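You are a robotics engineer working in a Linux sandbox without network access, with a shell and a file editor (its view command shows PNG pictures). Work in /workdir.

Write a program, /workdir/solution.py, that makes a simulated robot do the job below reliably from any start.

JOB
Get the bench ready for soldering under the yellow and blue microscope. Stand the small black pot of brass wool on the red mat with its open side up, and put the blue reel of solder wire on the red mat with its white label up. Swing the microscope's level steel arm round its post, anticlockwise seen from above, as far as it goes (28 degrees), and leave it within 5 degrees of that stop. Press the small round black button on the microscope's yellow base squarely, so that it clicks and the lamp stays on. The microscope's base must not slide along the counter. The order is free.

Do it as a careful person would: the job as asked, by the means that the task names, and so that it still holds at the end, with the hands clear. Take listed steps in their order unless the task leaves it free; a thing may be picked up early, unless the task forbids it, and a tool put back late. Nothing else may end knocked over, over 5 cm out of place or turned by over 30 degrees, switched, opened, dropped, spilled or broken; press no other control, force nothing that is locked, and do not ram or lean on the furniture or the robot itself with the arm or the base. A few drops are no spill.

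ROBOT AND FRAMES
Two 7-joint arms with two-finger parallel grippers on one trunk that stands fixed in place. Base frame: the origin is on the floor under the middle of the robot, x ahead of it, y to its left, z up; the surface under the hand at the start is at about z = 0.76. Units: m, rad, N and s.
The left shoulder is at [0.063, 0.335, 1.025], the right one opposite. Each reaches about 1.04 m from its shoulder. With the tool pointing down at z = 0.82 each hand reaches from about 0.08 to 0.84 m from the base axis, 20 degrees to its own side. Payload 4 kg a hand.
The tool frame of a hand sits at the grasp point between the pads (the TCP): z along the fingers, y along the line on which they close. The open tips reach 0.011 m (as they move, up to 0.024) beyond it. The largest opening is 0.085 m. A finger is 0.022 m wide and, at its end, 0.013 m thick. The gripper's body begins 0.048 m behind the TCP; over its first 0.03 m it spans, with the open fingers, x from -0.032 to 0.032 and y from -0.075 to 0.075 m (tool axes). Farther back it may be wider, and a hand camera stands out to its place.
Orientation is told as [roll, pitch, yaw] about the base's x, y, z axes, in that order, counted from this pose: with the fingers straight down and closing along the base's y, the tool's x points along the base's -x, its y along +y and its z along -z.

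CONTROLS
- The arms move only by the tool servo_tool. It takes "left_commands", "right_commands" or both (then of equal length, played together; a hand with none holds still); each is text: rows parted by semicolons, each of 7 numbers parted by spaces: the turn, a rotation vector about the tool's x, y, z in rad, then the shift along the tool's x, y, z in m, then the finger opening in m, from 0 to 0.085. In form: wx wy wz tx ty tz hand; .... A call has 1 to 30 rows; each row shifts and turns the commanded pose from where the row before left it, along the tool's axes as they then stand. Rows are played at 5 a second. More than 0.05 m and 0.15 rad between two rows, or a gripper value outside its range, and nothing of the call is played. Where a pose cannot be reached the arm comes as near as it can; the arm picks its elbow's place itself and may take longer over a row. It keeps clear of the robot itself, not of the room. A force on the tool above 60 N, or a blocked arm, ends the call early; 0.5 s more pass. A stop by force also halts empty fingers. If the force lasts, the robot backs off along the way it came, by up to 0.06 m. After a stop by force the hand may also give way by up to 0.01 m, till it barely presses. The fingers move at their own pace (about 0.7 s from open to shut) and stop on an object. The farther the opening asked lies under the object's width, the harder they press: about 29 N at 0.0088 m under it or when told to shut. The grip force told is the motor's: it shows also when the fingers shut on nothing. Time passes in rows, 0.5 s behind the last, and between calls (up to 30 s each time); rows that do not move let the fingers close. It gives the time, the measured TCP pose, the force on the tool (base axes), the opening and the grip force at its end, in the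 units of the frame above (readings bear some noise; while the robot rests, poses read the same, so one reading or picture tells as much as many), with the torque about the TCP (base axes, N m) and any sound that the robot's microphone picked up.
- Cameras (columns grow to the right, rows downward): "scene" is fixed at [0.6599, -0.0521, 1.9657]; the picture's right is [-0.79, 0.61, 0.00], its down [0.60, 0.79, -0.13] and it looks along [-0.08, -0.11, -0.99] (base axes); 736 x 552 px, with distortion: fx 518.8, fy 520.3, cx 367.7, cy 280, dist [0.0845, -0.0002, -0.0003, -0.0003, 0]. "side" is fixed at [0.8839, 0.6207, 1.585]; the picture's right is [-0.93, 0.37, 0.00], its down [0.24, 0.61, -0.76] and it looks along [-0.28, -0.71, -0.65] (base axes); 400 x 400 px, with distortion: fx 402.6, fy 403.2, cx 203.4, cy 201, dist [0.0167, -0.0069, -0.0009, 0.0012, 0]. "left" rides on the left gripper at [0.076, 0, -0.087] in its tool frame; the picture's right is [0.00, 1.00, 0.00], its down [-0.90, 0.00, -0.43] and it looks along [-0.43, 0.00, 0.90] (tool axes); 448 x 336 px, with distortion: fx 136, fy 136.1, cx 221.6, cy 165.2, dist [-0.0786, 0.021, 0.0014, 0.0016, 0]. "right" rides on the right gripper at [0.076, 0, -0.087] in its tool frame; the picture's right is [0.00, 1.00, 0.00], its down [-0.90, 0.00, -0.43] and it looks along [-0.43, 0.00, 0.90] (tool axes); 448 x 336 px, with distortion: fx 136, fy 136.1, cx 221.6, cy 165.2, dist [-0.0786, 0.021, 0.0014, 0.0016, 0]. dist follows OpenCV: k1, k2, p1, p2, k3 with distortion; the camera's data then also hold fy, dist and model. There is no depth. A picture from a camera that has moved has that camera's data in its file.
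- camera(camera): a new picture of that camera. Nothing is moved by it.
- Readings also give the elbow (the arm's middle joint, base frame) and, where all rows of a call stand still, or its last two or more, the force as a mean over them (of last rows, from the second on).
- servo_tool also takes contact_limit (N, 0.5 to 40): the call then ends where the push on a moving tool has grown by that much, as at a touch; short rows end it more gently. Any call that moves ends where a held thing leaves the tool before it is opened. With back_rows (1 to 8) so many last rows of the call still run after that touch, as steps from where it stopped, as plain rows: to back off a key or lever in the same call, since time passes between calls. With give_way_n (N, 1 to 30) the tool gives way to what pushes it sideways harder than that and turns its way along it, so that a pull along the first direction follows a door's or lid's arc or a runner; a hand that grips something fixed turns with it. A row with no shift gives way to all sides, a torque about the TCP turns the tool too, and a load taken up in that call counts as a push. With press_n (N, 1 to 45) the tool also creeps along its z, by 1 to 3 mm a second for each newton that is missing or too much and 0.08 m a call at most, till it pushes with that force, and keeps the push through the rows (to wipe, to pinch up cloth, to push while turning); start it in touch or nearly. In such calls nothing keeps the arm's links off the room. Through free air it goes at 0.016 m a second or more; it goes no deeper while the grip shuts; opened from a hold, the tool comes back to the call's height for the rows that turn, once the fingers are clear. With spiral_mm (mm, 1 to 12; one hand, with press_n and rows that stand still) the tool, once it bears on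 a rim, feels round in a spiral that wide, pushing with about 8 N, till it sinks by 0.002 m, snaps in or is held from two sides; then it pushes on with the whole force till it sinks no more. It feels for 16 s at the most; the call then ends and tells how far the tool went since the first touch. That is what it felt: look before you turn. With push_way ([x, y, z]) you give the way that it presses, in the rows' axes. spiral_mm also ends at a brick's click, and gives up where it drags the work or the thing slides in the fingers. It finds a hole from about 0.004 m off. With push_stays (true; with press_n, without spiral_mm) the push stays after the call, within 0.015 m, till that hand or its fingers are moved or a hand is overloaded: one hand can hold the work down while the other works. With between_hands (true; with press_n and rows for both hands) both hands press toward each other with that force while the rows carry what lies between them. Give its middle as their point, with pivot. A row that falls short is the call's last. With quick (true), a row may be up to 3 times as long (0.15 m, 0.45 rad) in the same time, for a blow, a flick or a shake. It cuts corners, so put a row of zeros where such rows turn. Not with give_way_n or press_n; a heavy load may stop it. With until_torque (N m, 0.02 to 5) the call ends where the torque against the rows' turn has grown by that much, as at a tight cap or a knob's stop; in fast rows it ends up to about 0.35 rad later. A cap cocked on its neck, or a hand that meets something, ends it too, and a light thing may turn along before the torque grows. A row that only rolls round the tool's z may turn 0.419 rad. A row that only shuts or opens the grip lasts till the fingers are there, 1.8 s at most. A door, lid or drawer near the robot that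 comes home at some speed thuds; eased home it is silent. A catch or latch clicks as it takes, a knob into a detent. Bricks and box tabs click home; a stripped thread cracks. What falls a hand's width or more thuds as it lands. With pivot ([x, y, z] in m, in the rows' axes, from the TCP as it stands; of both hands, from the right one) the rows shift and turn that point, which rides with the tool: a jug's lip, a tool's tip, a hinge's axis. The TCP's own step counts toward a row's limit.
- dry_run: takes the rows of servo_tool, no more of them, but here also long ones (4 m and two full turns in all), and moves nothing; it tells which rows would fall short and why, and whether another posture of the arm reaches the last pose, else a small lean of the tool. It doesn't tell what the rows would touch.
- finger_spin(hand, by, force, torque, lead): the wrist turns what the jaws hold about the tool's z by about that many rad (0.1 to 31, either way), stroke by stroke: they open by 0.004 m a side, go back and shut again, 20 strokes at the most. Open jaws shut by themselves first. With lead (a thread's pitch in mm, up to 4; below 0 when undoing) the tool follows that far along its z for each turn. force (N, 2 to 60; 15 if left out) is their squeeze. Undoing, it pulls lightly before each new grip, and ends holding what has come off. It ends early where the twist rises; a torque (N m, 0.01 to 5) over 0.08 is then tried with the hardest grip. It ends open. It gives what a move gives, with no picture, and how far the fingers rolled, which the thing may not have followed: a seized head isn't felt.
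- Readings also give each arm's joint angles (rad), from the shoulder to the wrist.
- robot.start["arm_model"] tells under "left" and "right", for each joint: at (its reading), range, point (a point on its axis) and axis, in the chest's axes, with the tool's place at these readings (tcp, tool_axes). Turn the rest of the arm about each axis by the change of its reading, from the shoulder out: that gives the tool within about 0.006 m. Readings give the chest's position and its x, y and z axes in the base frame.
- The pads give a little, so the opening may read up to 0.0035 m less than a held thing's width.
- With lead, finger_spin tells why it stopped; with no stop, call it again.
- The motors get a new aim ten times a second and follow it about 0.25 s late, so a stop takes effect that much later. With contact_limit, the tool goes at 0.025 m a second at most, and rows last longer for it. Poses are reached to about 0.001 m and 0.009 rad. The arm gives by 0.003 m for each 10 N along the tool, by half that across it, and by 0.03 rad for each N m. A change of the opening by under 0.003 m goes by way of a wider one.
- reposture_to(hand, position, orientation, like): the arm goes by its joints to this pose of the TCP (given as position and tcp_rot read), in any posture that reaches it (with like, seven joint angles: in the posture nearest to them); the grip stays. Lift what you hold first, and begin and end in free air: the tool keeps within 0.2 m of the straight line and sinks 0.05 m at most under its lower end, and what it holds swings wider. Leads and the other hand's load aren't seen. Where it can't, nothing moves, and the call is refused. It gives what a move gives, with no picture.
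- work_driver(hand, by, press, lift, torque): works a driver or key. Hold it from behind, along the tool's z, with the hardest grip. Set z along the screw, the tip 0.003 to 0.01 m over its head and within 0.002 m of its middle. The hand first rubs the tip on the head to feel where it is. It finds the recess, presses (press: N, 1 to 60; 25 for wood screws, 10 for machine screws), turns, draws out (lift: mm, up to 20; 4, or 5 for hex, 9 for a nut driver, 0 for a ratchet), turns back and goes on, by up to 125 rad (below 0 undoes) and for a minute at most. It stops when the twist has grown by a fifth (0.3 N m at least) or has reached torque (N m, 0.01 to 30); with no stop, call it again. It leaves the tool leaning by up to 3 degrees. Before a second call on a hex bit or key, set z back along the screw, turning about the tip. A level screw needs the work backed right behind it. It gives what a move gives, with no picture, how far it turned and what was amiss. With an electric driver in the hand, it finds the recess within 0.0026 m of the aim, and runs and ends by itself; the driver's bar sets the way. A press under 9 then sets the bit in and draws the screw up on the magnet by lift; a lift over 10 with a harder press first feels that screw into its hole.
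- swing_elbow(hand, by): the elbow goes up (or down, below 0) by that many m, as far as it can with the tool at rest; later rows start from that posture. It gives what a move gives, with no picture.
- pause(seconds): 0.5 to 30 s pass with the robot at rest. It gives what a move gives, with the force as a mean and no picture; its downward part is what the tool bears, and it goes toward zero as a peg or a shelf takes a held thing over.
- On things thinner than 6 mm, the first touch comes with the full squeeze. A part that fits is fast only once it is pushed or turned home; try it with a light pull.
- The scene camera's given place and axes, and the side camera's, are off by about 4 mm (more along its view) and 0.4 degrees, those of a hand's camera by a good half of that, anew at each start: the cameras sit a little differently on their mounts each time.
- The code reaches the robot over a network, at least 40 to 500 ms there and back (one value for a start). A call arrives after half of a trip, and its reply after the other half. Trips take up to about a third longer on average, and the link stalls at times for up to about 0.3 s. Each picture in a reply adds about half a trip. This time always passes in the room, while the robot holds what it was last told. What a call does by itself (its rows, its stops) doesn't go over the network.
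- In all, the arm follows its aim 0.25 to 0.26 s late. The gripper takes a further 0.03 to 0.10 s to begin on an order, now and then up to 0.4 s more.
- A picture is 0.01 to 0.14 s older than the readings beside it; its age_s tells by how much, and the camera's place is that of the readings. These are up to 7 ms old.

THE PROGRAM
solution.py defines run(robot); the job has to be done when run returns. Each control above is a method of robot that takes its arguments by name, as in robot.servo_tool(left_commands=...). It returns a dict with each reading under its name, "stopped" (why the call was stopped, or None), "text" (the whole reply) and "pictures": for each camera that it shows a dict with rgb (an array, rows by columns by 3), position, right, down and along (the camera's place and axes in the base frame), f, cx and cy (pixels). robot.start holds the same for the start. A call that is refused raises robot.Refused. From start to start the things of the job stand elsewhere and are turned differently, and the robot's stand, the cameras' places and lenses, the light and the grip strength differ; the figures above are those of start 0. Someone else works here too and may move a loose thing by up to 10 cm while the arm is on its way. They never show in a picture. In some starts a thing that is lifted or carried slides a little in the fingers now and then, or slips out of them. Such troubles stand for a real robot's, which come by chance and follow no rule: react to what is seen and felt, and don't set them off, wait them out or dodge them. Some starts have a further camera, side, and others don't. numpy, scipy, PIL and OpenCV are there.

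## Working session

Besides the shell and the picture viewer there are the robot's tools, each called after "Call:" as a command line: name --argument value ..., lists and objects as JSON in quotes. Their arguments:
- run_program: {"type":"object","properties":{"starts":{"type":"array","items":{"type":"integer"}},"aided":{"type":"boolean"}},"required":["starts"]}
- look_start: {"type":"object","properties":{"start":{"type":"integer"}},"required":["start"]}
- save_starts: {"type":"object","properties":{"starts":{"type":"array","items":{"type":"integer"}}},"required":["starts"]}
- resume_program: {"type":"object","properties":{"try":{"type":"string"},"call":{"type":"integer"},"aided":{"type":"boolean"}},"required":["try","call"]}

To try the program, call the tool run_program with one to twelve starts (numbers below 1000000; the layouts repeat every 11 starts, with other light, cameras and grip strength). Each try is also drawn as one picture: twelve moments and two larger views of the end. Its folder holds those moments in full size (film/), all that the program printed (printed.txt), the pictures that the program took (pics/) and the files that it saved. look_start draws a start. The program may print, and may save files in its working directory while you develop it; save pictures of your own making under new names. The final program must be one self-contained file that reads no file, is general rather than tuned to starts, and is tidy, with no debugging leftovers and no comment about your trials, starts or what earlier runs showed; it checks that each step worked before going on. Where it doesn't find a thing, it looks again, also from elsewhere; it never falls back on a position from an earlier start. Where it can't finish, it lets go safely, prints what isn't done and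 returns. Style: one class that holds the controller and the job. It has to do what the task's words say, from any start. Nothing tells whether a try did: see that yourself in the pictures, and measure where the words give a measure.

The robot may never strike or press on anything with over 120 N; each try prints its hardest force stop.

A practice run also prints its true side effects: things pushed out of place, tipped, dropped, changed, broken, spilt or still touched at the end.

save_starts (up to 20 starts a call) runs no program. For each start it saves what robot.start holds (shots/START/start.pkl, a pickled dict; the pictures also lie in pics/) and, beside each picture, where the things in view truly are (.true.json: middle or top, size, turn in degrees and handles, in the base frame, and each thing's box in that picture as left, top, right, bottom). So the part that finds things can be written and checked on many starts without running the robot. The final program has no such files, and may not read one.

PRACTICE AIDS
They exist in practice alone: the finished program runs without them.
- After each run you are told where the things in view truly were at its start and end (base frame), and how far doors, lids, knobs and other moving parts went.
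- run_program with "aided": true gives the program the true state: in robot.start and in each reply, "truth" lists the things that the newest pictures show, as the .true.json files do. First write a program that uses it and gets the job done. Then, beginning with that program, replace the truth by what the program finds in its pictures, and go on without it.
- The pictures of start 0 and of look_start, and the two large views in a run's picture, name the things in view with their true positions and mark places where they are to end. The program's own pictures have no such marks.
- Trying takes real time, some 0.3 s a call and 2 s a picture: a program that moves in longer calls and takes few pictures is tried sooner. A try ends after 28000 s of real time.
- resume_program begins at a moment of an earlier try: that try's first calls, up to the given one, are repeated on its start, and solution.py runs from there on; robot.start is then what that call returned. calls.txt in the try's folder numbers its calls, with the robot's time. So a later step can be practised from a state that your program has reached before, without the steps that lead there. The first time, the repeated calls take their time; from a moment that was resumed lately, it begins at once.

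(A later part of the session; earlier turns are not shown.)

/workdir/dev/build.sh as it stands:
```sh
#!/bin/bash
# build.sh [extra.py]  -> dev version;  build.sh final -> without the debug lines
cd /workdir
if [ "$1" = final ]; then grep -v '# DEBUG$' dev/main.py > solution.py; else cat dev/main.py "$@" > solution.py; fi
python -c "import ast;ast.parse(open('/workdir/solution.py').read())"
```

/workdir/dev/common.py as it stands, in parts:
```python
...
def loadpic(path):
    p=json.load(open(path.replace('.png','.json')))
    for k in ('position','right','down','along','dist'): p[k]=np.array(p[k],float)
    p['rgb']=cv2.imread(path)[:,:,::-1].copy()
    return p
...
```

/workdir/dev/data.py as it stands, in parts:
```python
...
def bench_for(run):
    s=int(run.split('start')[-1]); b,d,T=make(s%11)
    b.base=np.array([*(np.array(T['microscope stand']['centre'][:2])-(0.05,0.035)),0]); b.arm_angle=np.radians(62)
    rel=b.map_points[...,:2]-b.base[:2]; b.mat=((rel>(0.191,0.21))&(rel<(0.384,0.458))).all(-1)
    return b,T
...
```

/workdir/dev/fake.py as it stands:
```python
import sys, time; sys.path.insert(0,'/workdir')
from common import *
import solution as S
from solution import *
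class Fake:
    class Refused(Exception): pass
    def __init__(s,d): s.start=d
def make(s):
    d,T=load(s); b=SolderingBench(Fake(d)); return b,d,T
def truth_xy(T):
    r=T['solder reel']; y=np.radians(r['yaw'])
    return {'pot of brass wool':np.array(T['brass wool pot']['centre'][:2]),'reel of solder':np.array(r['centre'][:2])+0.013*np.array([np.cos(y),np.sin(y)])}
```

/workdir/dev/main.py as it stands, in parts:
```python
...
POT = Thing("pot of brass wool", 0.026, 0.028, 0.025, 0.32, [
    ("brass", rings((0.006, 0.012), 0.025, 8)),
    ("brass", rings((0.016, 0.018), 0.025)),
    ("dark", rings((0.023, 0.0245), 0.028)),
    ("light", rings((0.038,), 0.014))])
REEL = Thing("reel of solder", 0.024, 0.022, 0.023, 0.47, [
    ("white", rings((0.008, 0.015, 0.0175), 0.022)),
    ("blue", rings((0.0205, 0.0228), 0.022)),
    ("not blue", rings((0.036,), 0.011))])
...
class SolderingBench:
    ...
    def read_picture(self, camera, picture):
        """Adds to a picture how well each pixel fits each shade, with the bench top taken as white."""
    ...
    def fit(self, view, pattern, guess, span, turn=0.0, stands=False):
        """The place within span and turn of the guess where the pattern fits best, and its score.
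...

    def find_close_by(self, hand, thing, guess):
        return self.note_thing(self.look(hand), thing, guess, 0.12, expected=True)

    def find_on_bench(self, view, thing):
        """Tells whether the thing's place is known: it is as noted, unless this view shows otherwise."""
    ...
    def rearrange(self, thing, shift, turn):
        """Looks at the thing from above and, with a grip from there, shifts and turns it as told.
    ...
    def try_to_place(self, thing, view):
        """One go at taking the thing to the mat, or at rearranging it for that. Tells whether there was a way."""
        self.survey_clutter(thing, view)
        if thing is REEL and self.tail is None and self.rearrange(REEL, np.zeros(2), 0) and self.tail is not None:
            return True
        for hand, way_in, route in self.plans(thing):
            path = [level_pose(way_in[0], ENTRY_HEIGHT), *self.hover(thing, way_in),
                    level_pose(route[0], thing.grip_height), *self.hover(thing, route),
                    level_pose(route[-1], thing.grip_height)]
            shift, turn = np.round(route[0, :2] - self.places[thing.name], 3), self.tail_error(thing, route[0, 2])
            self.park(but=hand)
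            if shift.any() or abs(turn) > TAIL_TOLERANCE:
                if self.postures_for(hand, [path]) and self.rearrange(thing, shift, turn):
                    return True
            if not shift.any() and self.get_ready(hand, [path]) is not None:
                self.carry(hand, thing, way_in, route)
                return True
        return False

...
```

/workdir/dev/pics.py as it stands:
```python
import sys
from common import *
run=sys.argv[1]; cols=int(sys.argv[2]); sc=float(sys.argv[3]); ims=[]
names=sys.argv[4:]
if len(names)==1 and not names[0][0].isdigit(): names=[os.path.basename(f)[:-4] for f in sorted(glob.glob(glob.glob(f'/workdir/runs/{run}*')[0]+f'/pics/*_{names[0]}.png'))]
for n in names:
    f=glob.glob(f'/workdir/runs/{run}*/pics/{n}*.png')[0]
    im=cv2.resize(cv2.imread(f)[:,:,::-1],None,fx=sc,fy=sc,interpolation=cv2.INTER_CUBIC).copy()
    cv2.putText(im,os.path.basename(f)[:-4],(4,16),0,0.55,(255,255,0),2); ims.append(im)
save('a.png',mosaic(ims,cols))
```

View /workdir/view/b.png

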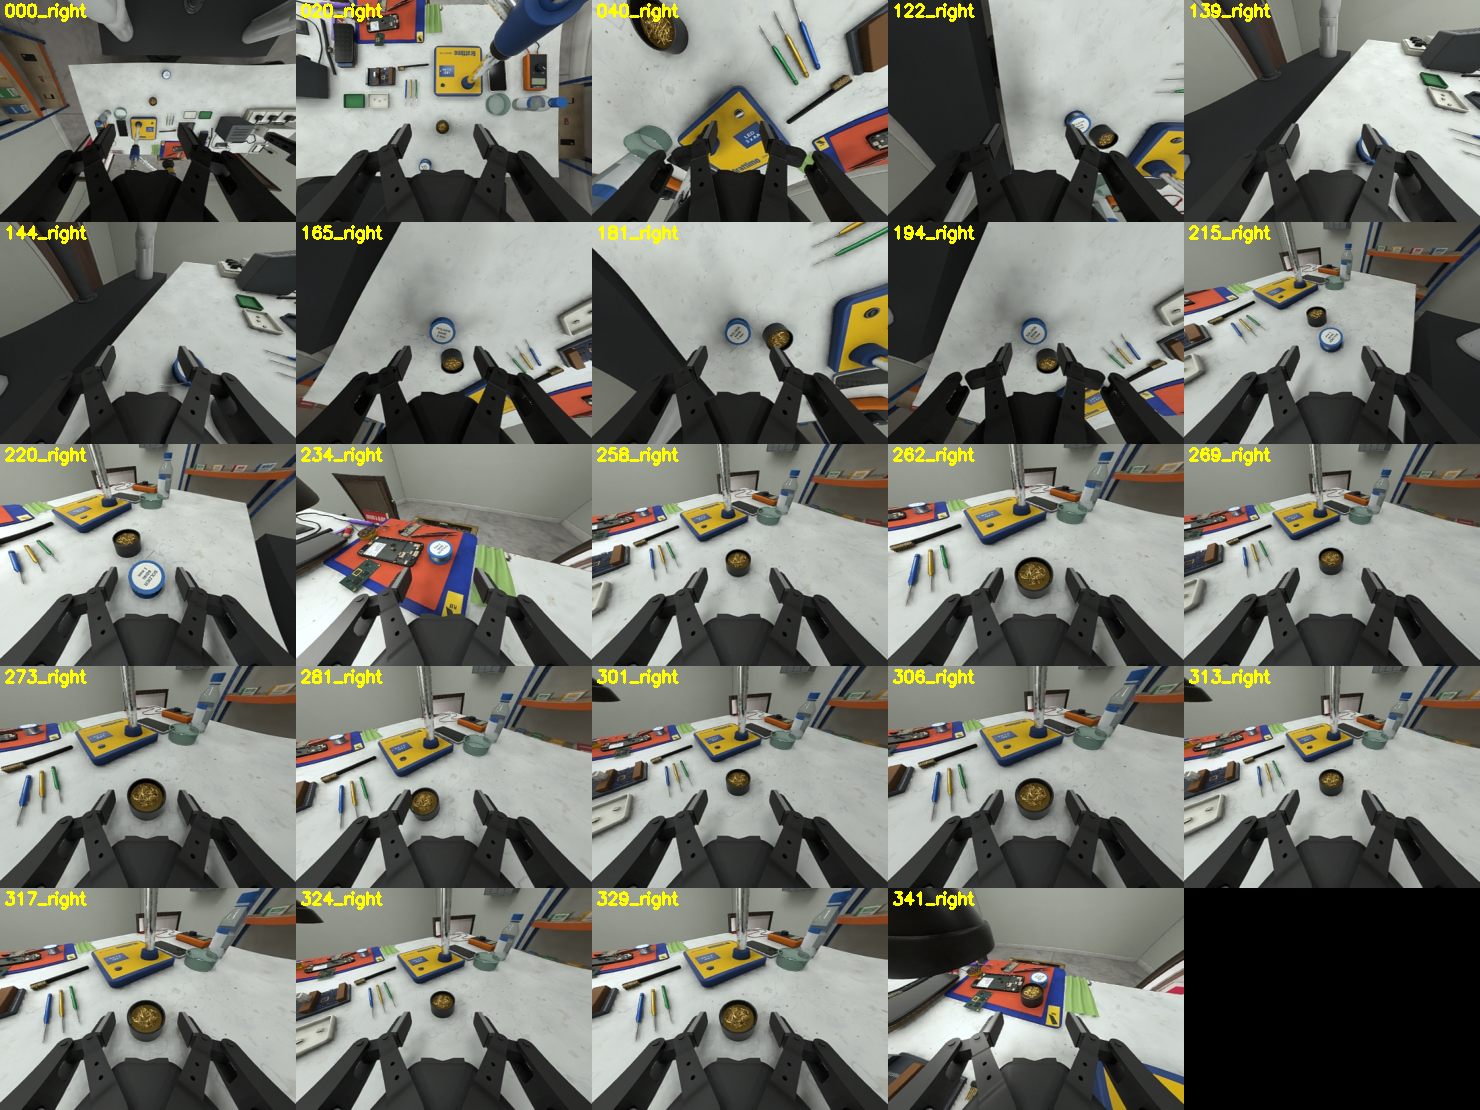

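View /workdir/view/c.png

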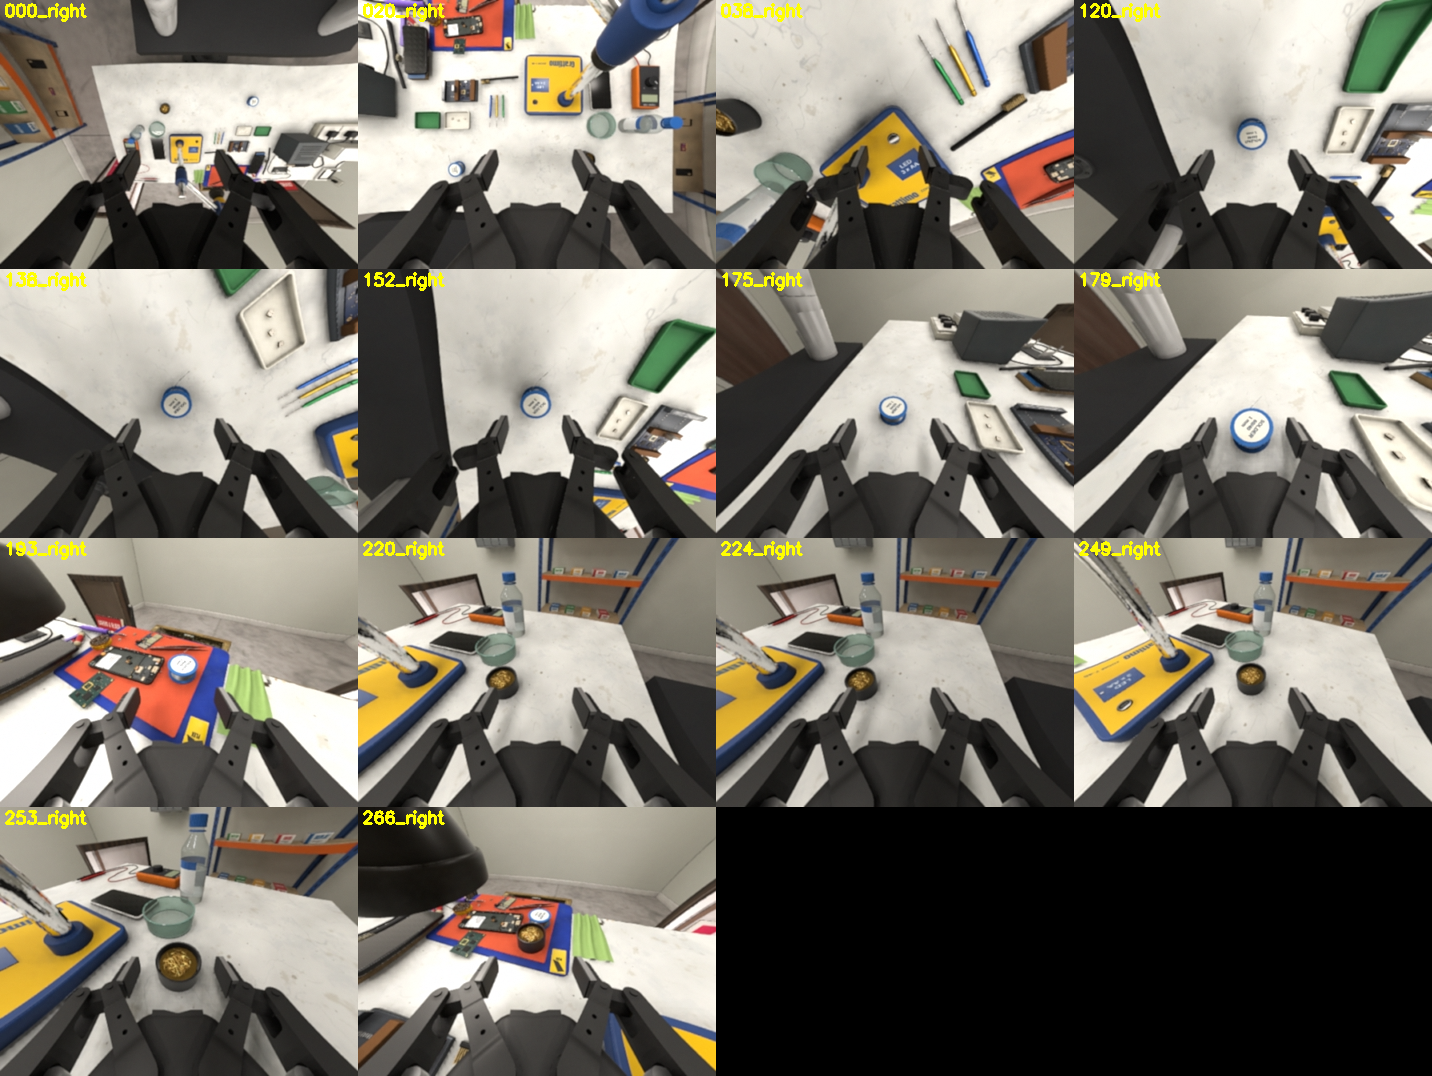

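View /workdir/view/a.png

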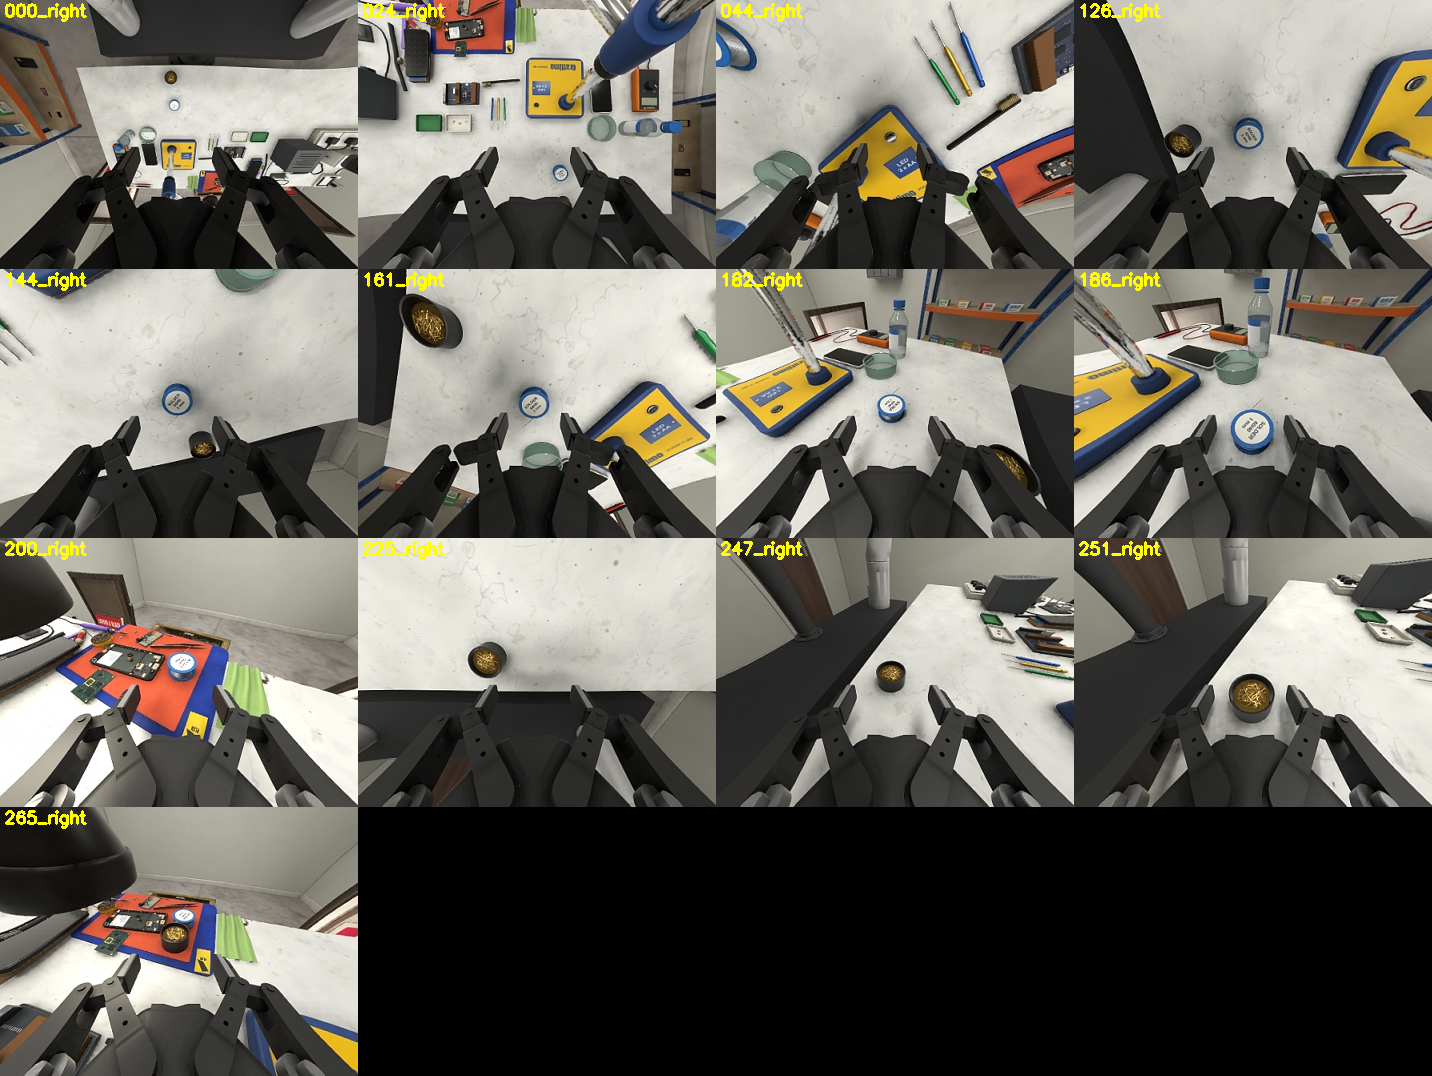

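```bash
cd /workdir/dev; cat data.py; ls ../runs/023_start66/pics | grep png | tr '\n' ' '; sed -n '100,150p' ../runs/023_start66/calls.txt | tr '\n' ';'; echo; sed -n '236,316p' ../runs/023_start66/calls.txt | tr '\n' ';'
```

```text
from fake import *
import re
def pics_with(name, runs):
    """(run, picture file, camera, xy) for each 'score' line of this thing in a hand picture"""
    out=[]
    for run in runs:
        calls=[l.split() for l in open(f'{run}/calls.txt')]
        cams=[float(c[1]) for c in calls if c[3]=='camera']
        files=[f for f in sorted(glob.glob(f'{run}/pics/*.png')) if not os.path.basename(f).startswith('000')]
        if len(cams)!=len(files): print('mismatch',run,len(cams),len(files)); continue
        for l in open(f'{run}/printed.txt'):
            m=re.match(rf'\s+score {name} (\w+) ([\d.]+) \[\s*([-\d.]+)\s+([-\d.]+)\s*\] ([\d.]+)',l)
            if m and m[1]!='scene':
                i=np.argmin(np.abs(np.array(cams)-float(m[5])-0.2)); out.append((run,files[i],m[1],np.array([float(m[3]),float(m[4])])))
    return out
def bench_for(run):
    s=int(run.split('start')[-1]); b,d,T=make(s%11)
    b.base=np.array([*(np.array(T['microscope stand']['centre'][:2])-(0.05,0.035)),0]); b.arm_angle=np.radians(62)
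    rel=b.map_points[...,:2]-b.base[:2]; b.mat=((rel>(0.191,0.21))&(rel<(0.384,0.458))).all(-1)
    return b,T
def restore(run):
    """the program's state after the swing, from a run's pictures"""
    b,T=bench_for(run); tb=b.base.copy(); b.base=None
    F=sorted(glob.glob(run+'/pics/*_scene.png')); v=b.read_picture('scene',loadpic(F[1])); rough=b.find_base(v); b.base=rough; b.arm_angle=b.find_arm_angle(v,rough)
    b.close_view=b.read_picture('right',loadpic(sorted(glob.glob(run+'/pics/*_right.png'))[1])); b.base=b.find_base(b.close_view,rough)
    b.scene_shift=(put([PLATE_MIDDLE],b.base)-put([PLATE_MIDDLE],rough))[0]
    R=sorted(glob.glob(run+'/pics/*_right.png'))[3]; after=[f for f in F if os.path.basename(f)<os.path.basename(R)][-1]
    b.arm_angle=np.radians(62); view=b.read_picture('scene',loadpic(after)); b.note_mat(b.chart([b.close_view,view],'red',MAT_TOP))
    return b,T,view,loadpic(after),F
LAYOUT_RUNS=['/workdir/runs/'+r for r in '010_start0 011_start1 013_start2 011_start3 011_start4 013_start5 014_start6 013_start7 014_start8 014_start9 014_start10'.split()]
000_left.png 000_right.png 000_scene.png 000_side.png 014_scene.png 020_right.png 028_scene.png 040_right.png 056_scene.png 057_scene.png 058_scene.png 098_scene.png 106_scene.png 108_scene.png 110_scene.png 112_scene.png 113_scene.png 114_scene.png 115_scene.png 122_right.png 139_right.png 144_right.png 156_scene.png 165_right.png 172_scene.png 181_right.png 194_right.png 202_scene.png 215_right.png 220_right.png 234_right.png 246_scene.png 247_scene.png 258_right.png 262_right.png 269_right.png 273_right.png 281_right.png 291_scene.png 301_right.png 306_right.png 313_right.png 317_right.png 324_right.png 329_right.png 341_right.png 354_scene.png 355_scene.png 356_scene.png 357_scene.png 358_scene.png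 100 178.1 s camera;101 179.3 s servo_tool;102 181.8 s servo_tool;103 194.8 s reposture_to;104 197.0 s reposture_to;105 199.4 s reposture_to;106 201.6 s reposture_to;107 203.8 s reposture_to;108 206.0 s reposture_to;109 206.8 s servo_tool;110 208.8 s servo_tool;111 211.2 s servo_tool;112 213.4 s servo_tool;113 214.5 s pause;114 214.6 s camera;115 215.8 s servo_tool;116 217.8 s servo_tool;117 218.9 s pause;118 219.0 s camera;119 220.1 s servo_tool;120 222.5 s servo_tool;121 223.5 s servo_tool;122 227.7 s reposture_to;123 230.2 s reposture_to;124 232.6 s reposture_to;125 235.0 s reposture_to;126 237.3 s reposture_to;127 239.7 s reposture_to;128 240.5 s servo_tool;129 240.6 s camera;130 247.8 s reposture_to;131 250.1 s reposture_to;132 252.3 s reposture_to;133 254.6 s reposture_to;134 255.4 s servo_tool;135 258.4 s servo_tool;136 259.5 s pause;137 259.6 s camera;138 260.9 s servo_tool;139 263.4 s servo_tool;140 267.1 s reposture_to;141 269.6 s reposture_to;142 270.4 s servo_tool;143 270.5 s camera;144 283.9 s reposture_to;145 285.7 s reposture_to;146 287.4 s reposture_to;147 289.1 s reposture_to;148 289.9 s servo_tool;149 292.9 s servo_tool;150 294.0 s pause;
236 472.7 s camera;237 474.3 s servo_tool;238 476.5 s servo_tool;239 479.3 s servo_tool;240 480.7 s servo_tool;241 483.1 s servo_tool;242 484.2 s pause;243 484.3 s camera;244 487.4 s servo_tool;245 489.6 s servo_tool;246 490.6 s servo_tool;247 493.6 s reposture_to;248 495.8 s reposture_to;249 498.1 s reposture_to;250 500.3 s reposture_to;251 501.1 s servo_tool;252 501.2 s camera;253 509.5 s reposture_to;254 511.8 s reposture_to;255 514.0 s reposture_to;256 516.2 s reposture_to;257 517.0 s servo_tool;258 519.0 s servo_tool;259 521.2 s servo_tool;260 523.2 s servo_tool;261 524.3 s pause;262 524.4 s camera;263 526.5 s servo_tool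;264 529.5 s servo_tool;265 530.6 s pause;266 530.6 s camera;267 532.3 s servo_tool;268 534.5 s servo_tool;269 535.7 s servo_tool;270 536.5 s servo_tool;271 538.5 s servo_tool;272 539.6 s pause;273 539.6 s camera;274 541.7 s servo_tool;275 544.7 s servo_tool;276 545.8 s pause;277 545.9 s camera;278 547.5 s servo_tool;279 549.7 s servo_tool;280 550.9 s servo_tool;281 551.7 s servo_tool;282 553.7 s servo_tool;283 554.8 s pause;284 554.9 s camera;285 556.9 s servo_tool;286 559.9 s servo_tool;287 561.0 s pause;288 561.1 s camera;289 562.7 s servo_tool;290 565.0 s servo_tool;291 571.2 s servo_tool;292 577.0 s servo_tool;293 581.2 s servo_tool;294 582.4 s servo_tool;295 583.8 s servo_tool;296 585.0 s servo_tool;297 589.8 s servo_tool;298 590.9 s pause;299 591.0 s camera;300 592.7 s servo_tool;301 599.3 s servo_tool;302 601.3 s servo_tool;303 603.5 s servo_tool;304 604.5 s servo_tool;305 607.8 s reposture_to;306 610.1 s reposture_to;307 612.4 s reposture_to;308 614.7 s reposture_to;309 617.2 s reposture_to;310 619.5 s reposture_to;311 620.3 s servo_tool;312 620.4 s camera;313 620.8 s camera;314 621.2 s camera;315 621.6 s camera;316 622.4 s camera;
```

```bash
cd /workdir; cp solution.py dev/solution_run023.py; grep -v '^ *self.look(hand)  # DEBUG$' dev/main.py > solution.py; python -c "import ast;ast.parse(open('/workdir/solution.py').read())"; grep -c DEBUG solution.py
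```

```text
25
```

Call:
run_program --starts '[66]'

```text
start 66: the program ran to its end; ended at 554 s after 267 calls; force stops 0; side effects: none; picture: runs/024_start66/film.png
truly, at the start (base frame, m): brass wool pot middle [0.432, -0.174, 0.774], turned 128.0 degrees; red silicone mat middle [0.887, 0.064, 0.764], turned 90.0 degrees; solder reel middle [0.261, -0.11, 0.771], turned 28.0 degrees; microscope arm middle [0.724, -0.173, 1.021], turned to 0.0 degrees (shut 0.0, open 28.0); microscope lamp key middle [0.59, -0.175, 0.783], slid to -0.0 (shut 0.0, open 0.002); microscope stand middle [0.65, -0.235, 0.93], turned 90.0 degrees; white parts tray middle [0.535, 0.09, 0.766], turned 90.0 degrees
truly, at the end (base frame, m): brass wool pot middle [0.824, -0.025, 0.779], turned -157.0 degrees; red silicone mat middle [0.887, 0.064, 0.764], turned 90.0 degrees; solder reel middle [0.902, -0.032, 0.776], turned 169.0 degrees; microscope arm middle [0.674, -0.132, 1.021], turned to 23.7 degrees (shut 0.0, open 28.0); microscope lamp key middle [0.59, -0.175, 0.783], slid to -0.0 (shut 0.0, open 0.002); microscope stand middle [0.65, -0.235, 0.93], turned 90.0 degrees; stock bottle cap middle [0.52, -0.485, 0.894], turned 90.0 degrees
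truly, parts that move: microscope arm turns from 0 (shut) to 28 (open) degrees: 0 at the start, 0 to 28 on the way, 23.7 at the end; microscope lamp key slides from 0 (shut) to 2 (open) mm: -0 at the start, -0 to 1.3 on the way, -0 at the end; meter dial turns from 0 (shut) to 90 (open) degrees: 0 at the start, 0 to 0 on the way, 0 at the end; brass wool slides from 0 (shut) to 11 (open) mm: -0 at the start, -0 to -0 on the way, -0 at the end; focus knob turns from 0 (shut) to 300 (open) degrees: -0 at the start, -0 to -0 on the way, -0 at the end; microscope head slides from 0 (shut) to 40 (open) mm: -0 at the start, -0 to -0 on the way, -0 at the end; holder's sprung jaw slides from 0 (shut) to 36 (open) mm: 2.7 at the start, 2.7 to 2.7 on the way, 2.7 at the end; steel tweezers arm turns from 0 (shut) to 6 (open) degrees: 0 at the start, 0 to 0 on the way, 0 at the end
solder [ 0.37030989 -0.30796878] [ 0.37087515 -0.30696878  1.22249099]
    score reel of solder right 0.99 [ 0.3703 -0.308 ] 300.1
    label -146 0.326
  grip 0.0471 41.5
  carried stopped in row 19 (right hand): the held thing left the tool; the commanded pose is now the measured one 0.0345 [0.4844, -0.1499, 0.8184]
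    score reel of solder right 0.89 [ 0.464  -0.2079] 313.4
    label -148 0.504
  left at [ 0.46401577 -0.20787311]
plans reel of solder right [ 0.464  -0.2079] [0.2869 0.2423] [(3.24, 0.46, -0.21, 65), (4.22, 0.46, -0.21, 75), (4.3, 0.37, -0.3, 70)]
    score reel of solder right 0.87 [ 0.4638 -0.2075] 368.8
    label -147 0.49
  seen reel of solder [ 0.46383517 -0.20749342] [ 0.46401577 -0.20787311  1.13522453]
    score reel of solder right 0.97 [ 0.4634 -0.2079] 375.2
    label -146 0.537
  grip 0.0477 42.1
  lost stopped in row 8 (right hand): the held thing left the tool; the commanded pose is now the measured one None 0.0341 [0.4614, -0.2153, 0.8176]
  no grip None
    score reel of solder right 0.88 [ 0.4638 -0.2095] 384.7
    label -147 0.509
  seen reel of solder [ 0.46383517 -0.20949342] [ 0.46383517 -0.20749342  1.13522453]
    score reel of solder right 0.99 [ 0.4637 -0.2095] 390.9
    label -146 0.535
  grip 0.0477 41.7
  carried None 0.0477 [0.8805, -0.0334, 0.8022]
  down True [0.8813, -0.0322, 0.7878] [0.3, 0.5, 0.0]
    score reel of solder right 0.59 [ 0.8901 -0.03  ] 422.6
    label 171 0.426
  align [-0.0011  0.002   0.    ] 0.92 97 144
  left at [ 0.89008854 -0.03004666]
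  merit reel of solder 0.006999999999999999 0.009
plans pot of brass wool right [ 0.3576 -0.1725] [0.2229 0.2463] [(1.29, 0.36, -0.17, -60), (1.41, 0.36, -0.17, -55), (1.47, 0.36, -0.17, 95)]
    score pot of brass wool right 0.79 [ 0.3537 -0.1695] 485.6
  seen pot of brass wool [ 0.35366763 -0.16945547] [ 0.35758453 -0.17252896 -1.04633174]
    score pot of brass wool right 0.9 [ 0.3537 -0.1695] 491.8
  grip 0.0509 42.0
  carried None 0.0499 [0.8173, -0.028, 0.8044]
  down True [0.8173, -0.027, 0.7912] [0.9, 0.3, 0.7]
    score pot of brass wool right 0.5 [ 0.8218 -0.027 ] 524.8
  align [-0.0002 -0.0014  0.    ] 0.92 52 106
  left at [ 0.82183108 -0.02699947]
  merit pot of brass wool 0.007000000000000003 0.009
lamp still 0.9960558
arm still [62.01259841 62.02815807]
Done: switching the lamp on.
Done: swinging the microscope's arm.
Done: putting the reel of solder on the mat.
Done: putting the pot of brass wool on the mat.
Done: taking the hands clear.
```

```bash
cd /workdir; cp dev/solution_run023.py solution.py; md5sum solution.py; grep -v "swing \|arm angle" runs/024_start66/printed.txt | cut -c1-200 | head -60; cd dev; python pics.py 024_start66 4 0.8 right
```

```text
2e0553e9595c7f5cf3b6b40366716b5c  solution.py
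microscope [ 0.6009 -0.2745 -0.0008] [ 0.6011 -0.2723 -0.0035] 38.03237354985738
button [ 0.5909 -0.1767  0.    ] 0.8463846512057245
pressed click, click [0.5907, -0.1771, 0.8067] [0.1, 0.0, 1.0]
lamp True 1.2312264
lamp still 0.9999566
short [66.03237355 66.48594886 62.02815807  4.45779079]
    score pot of brass wool scene 0.65 [ 0.3576 -0.1725] 159.3
    score reel of solder scene 0.85 [ 0.2744 -0.1065] 159.3
    score reel of solder right 0.84 [ 0.2722 -0.106 ] 178.3
    label 28 0.686
  from above right [ 0.27221448 -0.10596878] shift [0. 0.] turn by 0
plans reel of solder right [ 0.2722 -0.106 ] [0.2869 0.2423] [(3.6, 0.27, -0.11, -75), (3.99, 0.27, -0.11, -70), (4.33, 0.37, -0.3, 70)]
    score reel of solder right 0.82 [ 0.2722 -0.106 ] 213.3
    label 29 0.692
  from above right [ 0.27221448 -0.10596878] shift [ 0.098 -0.198] turn by -175
  grip 0.0475 41.8
  rearranged None
  down True [0.3708, -0.3041, 0.7889] [-0.2, -0.7, 0.3]
    score reel of solder right 0.94 [ 0.3709 -0.307 ] 248.1
    label -145 0.224
plans reel of solder right [ 0.3709 -0.307 ] [0.2869 0.2423] [(2.69, 0.37, -0.31, 70), (2.77, 0.37, -0.31, 65), (2.96, 0.37, -0.31, 85)]
    score reel of solder right 0.88 [ 0.3703 -0.308 ] 293.7
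    label -146 0.529
  seen reel of solder [ 0.37030989 -0.30796878] [ 0.37087515 -0.30696878  1.22249099]
    score reel of solder right 0.99 [ 0.3703 -0.308 ] 300.1
    label -146 0.326
  grip 0.0471 41.5
  carried stopped in row 19 (right hand): the held thing left the tool; the commanded pose is now the measured one 0.0345 [0.4844, -0.1499, 0.8184]
    score reel of solder right 0.89 [ 0.464  -0.2079] 313.4
    label -148 0.504
  left at [ 0.46401577 -0.20787311]
plans reel of solder right [ 0.464  -0.2079] [0.2869 0.2423] [(3.24, 0.46, -0.21, 65), (4.22, 0.46, -0.21, 75), (4.3, 0.37, -0.3, 70)]
    score reel of solder right 0.87 [ 0.4638 -0.2075] 368.8
    label -147 0.49
  seen reel of solder [ 0.46383517 -0.20749342] [ 0.46401577 -0.20787311  1.13522453]
    score reel of solder right 0.97 [ 0.4634 -0.2079] 375.2
    label -146 0.537
  grip 0.0477 42.1
  lost stopped in row 8 (right hand): the held thing left the tool; the commanded pose is now the measured one None 0.0341 [0.4614, -0.2153, 0.8176]
  no grip None
    score reel of solder right 0.88 [ 0.4638 -0.2095] 384.7
    label -147 0.509
  seen reel of solder [ 0.46383517 -0.20949342] [ 0.46383517 -0.20749342  1.13522453]
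    score reel of solder right 0.99 [ 0.4637 -0.2095] 390.9
    label -146 0.535
  grip 0.0477 41.7
  carried None 0.0477 [0.8805, -0.0334, 0.8022]
  down True [0.8813, -0.0322, 0.7878] [0.3, 0.5, 0.0]
    score reel of solder right 0.59 [ 0.8901 -0.03  ] 422.6
    label 171 0.426
  align [-0.0011  0.002   0.    ] 0.92 97 144
  left at [ 0.89008854 -0.03004666]
  merit reel of solder 0.006999999999999999 0.009
plans pot of brass wool right [ 0.3576 -0.1725] [0.2229 0.2463] [(1.29, 0.36, -0.17, -60), (1.41, 0.36, -0.17, -55), (1.47, 0.36, -0.17, 95)]
    score pot of brass wool right 0.79 [ 0.3537 -0.1695] 485.6
  seen pot of brass wool [ 0.35366763 -0.16945547] [ 0.35758453 -0.17252896 -1.04633174]
    score pot of brass wool right 0.9 [ 0.3537 -0.1695] 491.8
  grip 0.0509 42.0
  carried None 0.0499 [0.8173, -0.028, 0.8044]
  down True [0.8173, -0.027, 0.7912] [0.9, 0.3, 0.7]
```

View /workdir/view/a.png

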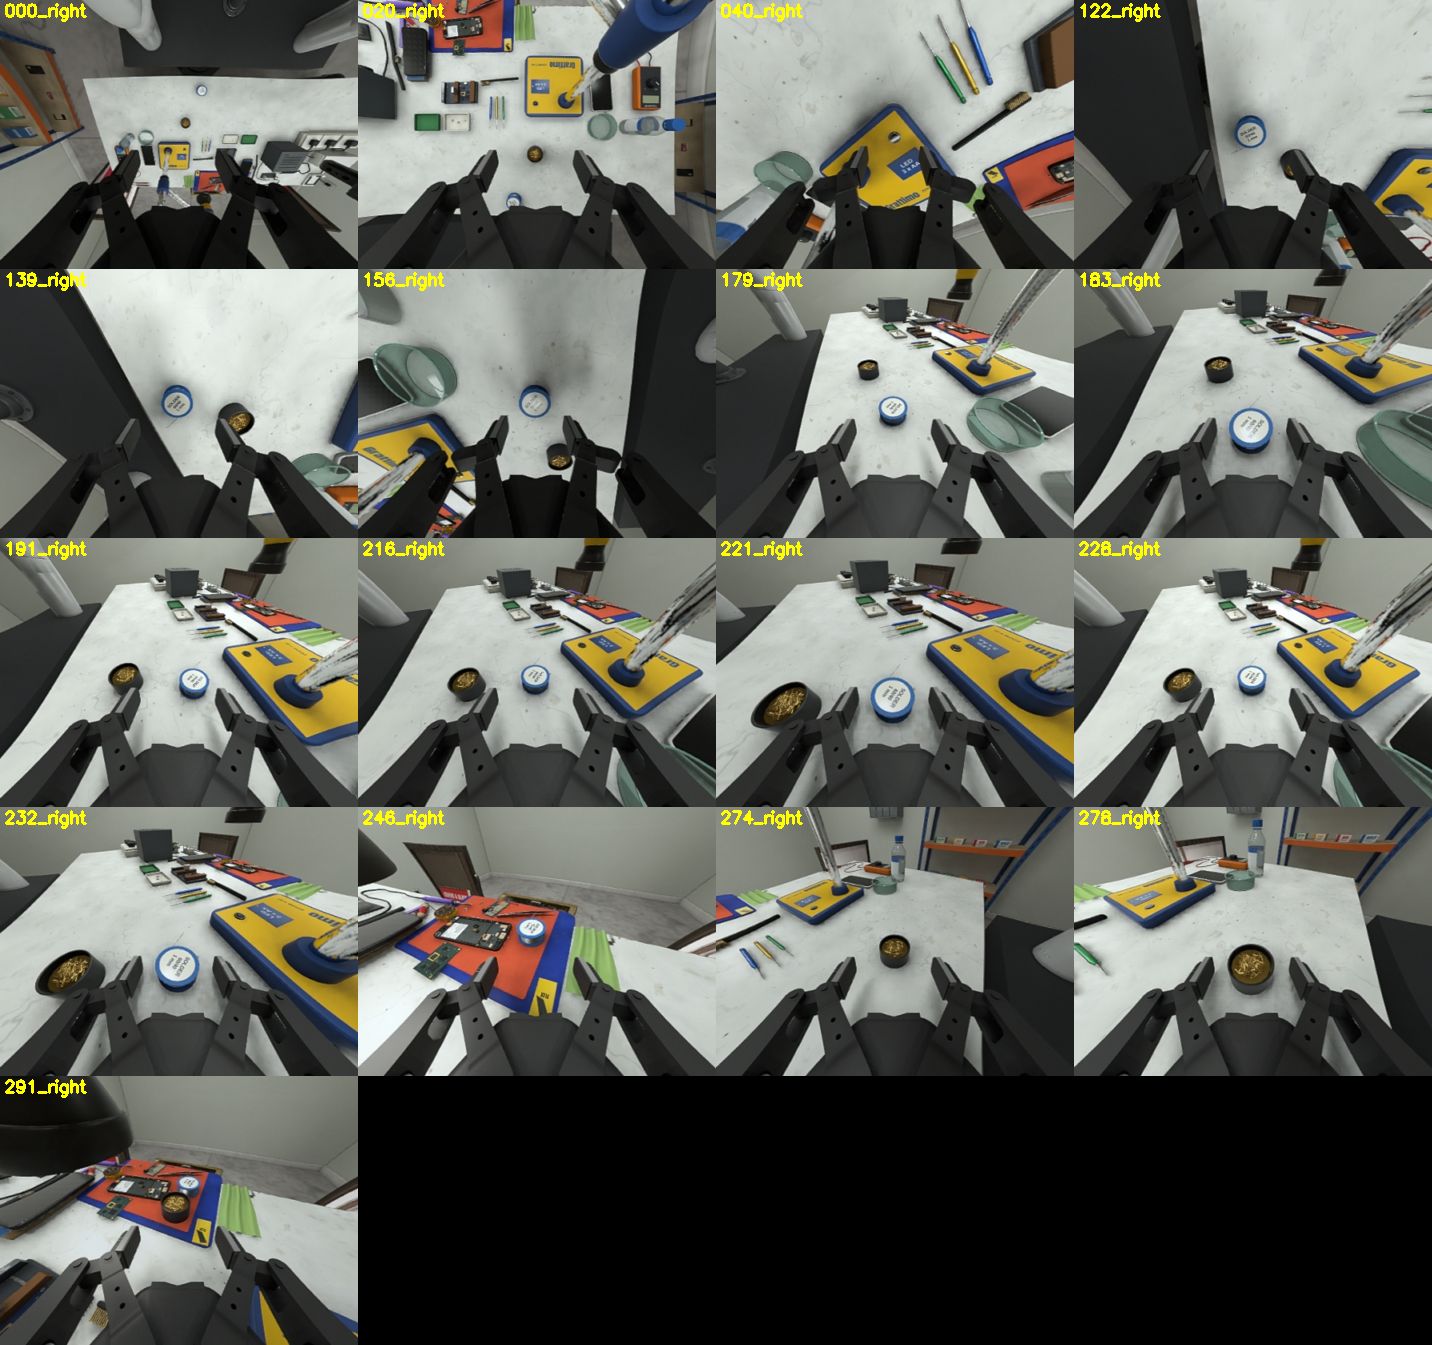

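```bash
cd /workdir/dev; cat > t_track.py <<'E'
from data import *
for run in sys.argv[1:]:
    run='/workdir/runs/'+run; b,T=bench_for(run); print(run)
    last={}
    for f in sorted(glob.glob(run+'/pics/*_scene.png')):
        v=b.read_picture('scene',loadpic(f)); v['solids']=[]; b.places={}
        out={}
        for t in (REEL,POT):
            b.find_on_bench(v,t); out[t.name[:4]]=np.round(b.places.get(t.name,[np.nan]*2),3)
        if not last or any(not np.allclose(out[k],last[k],atol=0.004,equal_nan=True) for k in out): print('  ',os.path.basename(f),out)
        last=out
E
python t_track.py 023_start66 024_start66 023_start62 023_start68
python - <<'E'
import sys; sys.path.insert(0,'/workdir/dev')
from data import *
run='/workdir/runs/023_start66'; b,T=bench_for(run)
for n,g in (('122',(0.273,-0.106)),('139',(0.273,-0.106)),('144',(0.273,-0.106)),('165',(0.36,-0.13))):
    p=loadpic(f'{run}/pics/{n}_right.png'); v=b.read_picture('right',p)
    print(n,np.round(p['position'],3),b.fit(v,REEL.pattern,(*g,0),0.12,stands=True))
E
```

```text
/workdir/runs/023_start66
   000_scene.png {'reel': array([ 0.274, -0.109]), 'pot ': array([ 0.435, -0.179])}
   156_scene.png {'reel': array([ 0.365, -0.141]), 'pot ': array([ 0.434, -0.179])}
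   246_scene.png {'reel': array([ 0.887, -0.036]), 'pot ': array([ 0.434, -0.179])}
   291_scene.png {'reel': array([ 0.887, -0.036]), 'pot ': array([ 0.459, -0.161])}
   354_scene.png {'reel': array([ 0.887, -0.035]), 'pot ': array([ 0.833, -0.035])}
/workdir/runs/024_start66
   000_scene.png {'reel': array([ 0.274, -0.109]), 'pot ': array([ 0.435, -0.179])}
   056_scene.png {'reel': array([ 0.274, -0.109]), 'pot ': array([ 0.358, -0.175])}
   165_scene.png {'reel': array([ 0.371, -0.311]), 'pot ': array([ 0.357, -0.175])}
   203_scene.png {'reel': array([ 0.465, -0.212]), 'pot ': array([ 0.357, -0.175])}
   260_scene.png {'reel': array([ 0.891, -0.036]), 'pot ': array([ 0.358, -0.175])}
   303_scene.png {'reel': array([ 0.891, -0.036]), 'pot ': array([ 0.826, -0.033])}
/workdir/runs/023_start62
   000_scene.png {'reel': array([ 0.38 , -0.152]), 'pot ': array([ 0.269, -0.165])}
   167_scene.png {'reel': array([ 0.433, -0.182]), 'pot ': array([ 0.269, -0.165])}
   212_scene.png {'reel': array([0.89 , 0.077]), 'pot ': array([ 0.269, -0.165])}
   232_scene.png {'reel': array([0.89 , 0.078]), 'pot ': array([ 0.291, -0.091])}
   279_scene.png {'reel': array([0.89 , 0.077]), 'pot ': array([nan, nan])}
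/workdir/runs/023_start68
   000_scene.png {'reel': array([0.366, 0.085]), 'pot ': array([ 0.405, -0.346])}
   207_scene.png {'reel': array([ 0.881, -0.03 ]), 'pot ': array([ 0.405, -0.346])}
   236_scene.png {'reel': array([ 0.881, -0.03 ]), 'pot ': array([ 0.455, -0.317])}
   278_scene.png {'reel': array([ 0.881, -0.03 ]), 'pot ': array([nan, nan])}
122 [ 0.275 -0.031  0.928] (array([ 0.36569602, -0.13839737,  0.        ]), np.float64(0.41580567770756677))
139 [ 0.322 -0.21   0.922] (array([ 0.322    , -0.1446136,  0.       ]), np.float64(0.1632893539266647))
144 [ 0.323 -0.211  0.923] (array([ 0.3240517 , -0.14859529,  0.        ]), np.float64(0.16760577833624307))
165 [ 0.313 -0.086  0.928] (array([ 0.364, -0.138,  0.   ]), np.float64(0.8600943283740214))
```

```bash
cd /workdir; cp dev/main.py dev/main_v6.py
python - <<'E'
p='/workdir/dev/main.py'; s=open(p).read()
def rep(a,b):
    global s
    assert s.count(a)==1,a
    s=s.replace(a,b)
rep('''    def find_close_by(self, hand, thing, guess):
''','''    def find_close_by(self, hand, thing, guess):
        """Gives the thing's place as the hand's camera shows it. If it doesn't, the place is no longer known."""
        self.places.pop(thing.name, None)
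''')
rep('''        if thing is REEL and self.tail is None and self.rearrange(REEL, np.zeros(2), 0) and self.tail is not None:
            return True
''','''        if thing is REEL and self.tail is None and self.rearrange(REEL, np.zeros(2), 0):
            if self.tail is not None or REEL.name not in self.places:
                return True
''')
open(p,'w').write(s)
E
dev/build.sh final; awk 'length>120' solution.py; md5sum solution.py; grep -n "self.places\[" solution.py; grep -n "find_close_by" solution.py
```

```text
e1c057126031686e625fdb6142f3be16  solution.py
579:        self.places[thing.name] = place[:2]
593:            noted = (*self.places[thing.name], 0)
597:            del self.places[thing.name]
818:            merit = slack = np.minimum(slack, np.linalg.norm(points - self.places[other.name], axis=1) - spacing)
827:        near = np.linalg.norm(points - self.places[thing.name], axis=1) < MAP_CELL / 2
842:        clutter = bench & ~bare & (self.to_mat > 0.05) & ~self.disc(self.places[thing.name], thing.radius + 0.022)
845:                clutter |= self.disc(self.places[other.name], other.radius + 0.004)
912:        origins = [self.places[thing.name], *self.open_places(hand)]
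1043:        at, tail = self.places[thing.name], self.tail
1168:            shift, turn = np.round(route[0, :2] - self.places[thing.name], 3), self.tail_error(thing, route[0, 2])
585:    def find_close_by(self, hand, thing, guess):
1055:            expected, at = at, self.find_close_by(hand, thing, at)
1068:                self.find_close_by(hand, thing, self.aim[hand][:2, 3])
1078:            at = self.find_close_by(hand, thing, route[0])
1091:            again = self.find_close_by(hand, thing, at)
```

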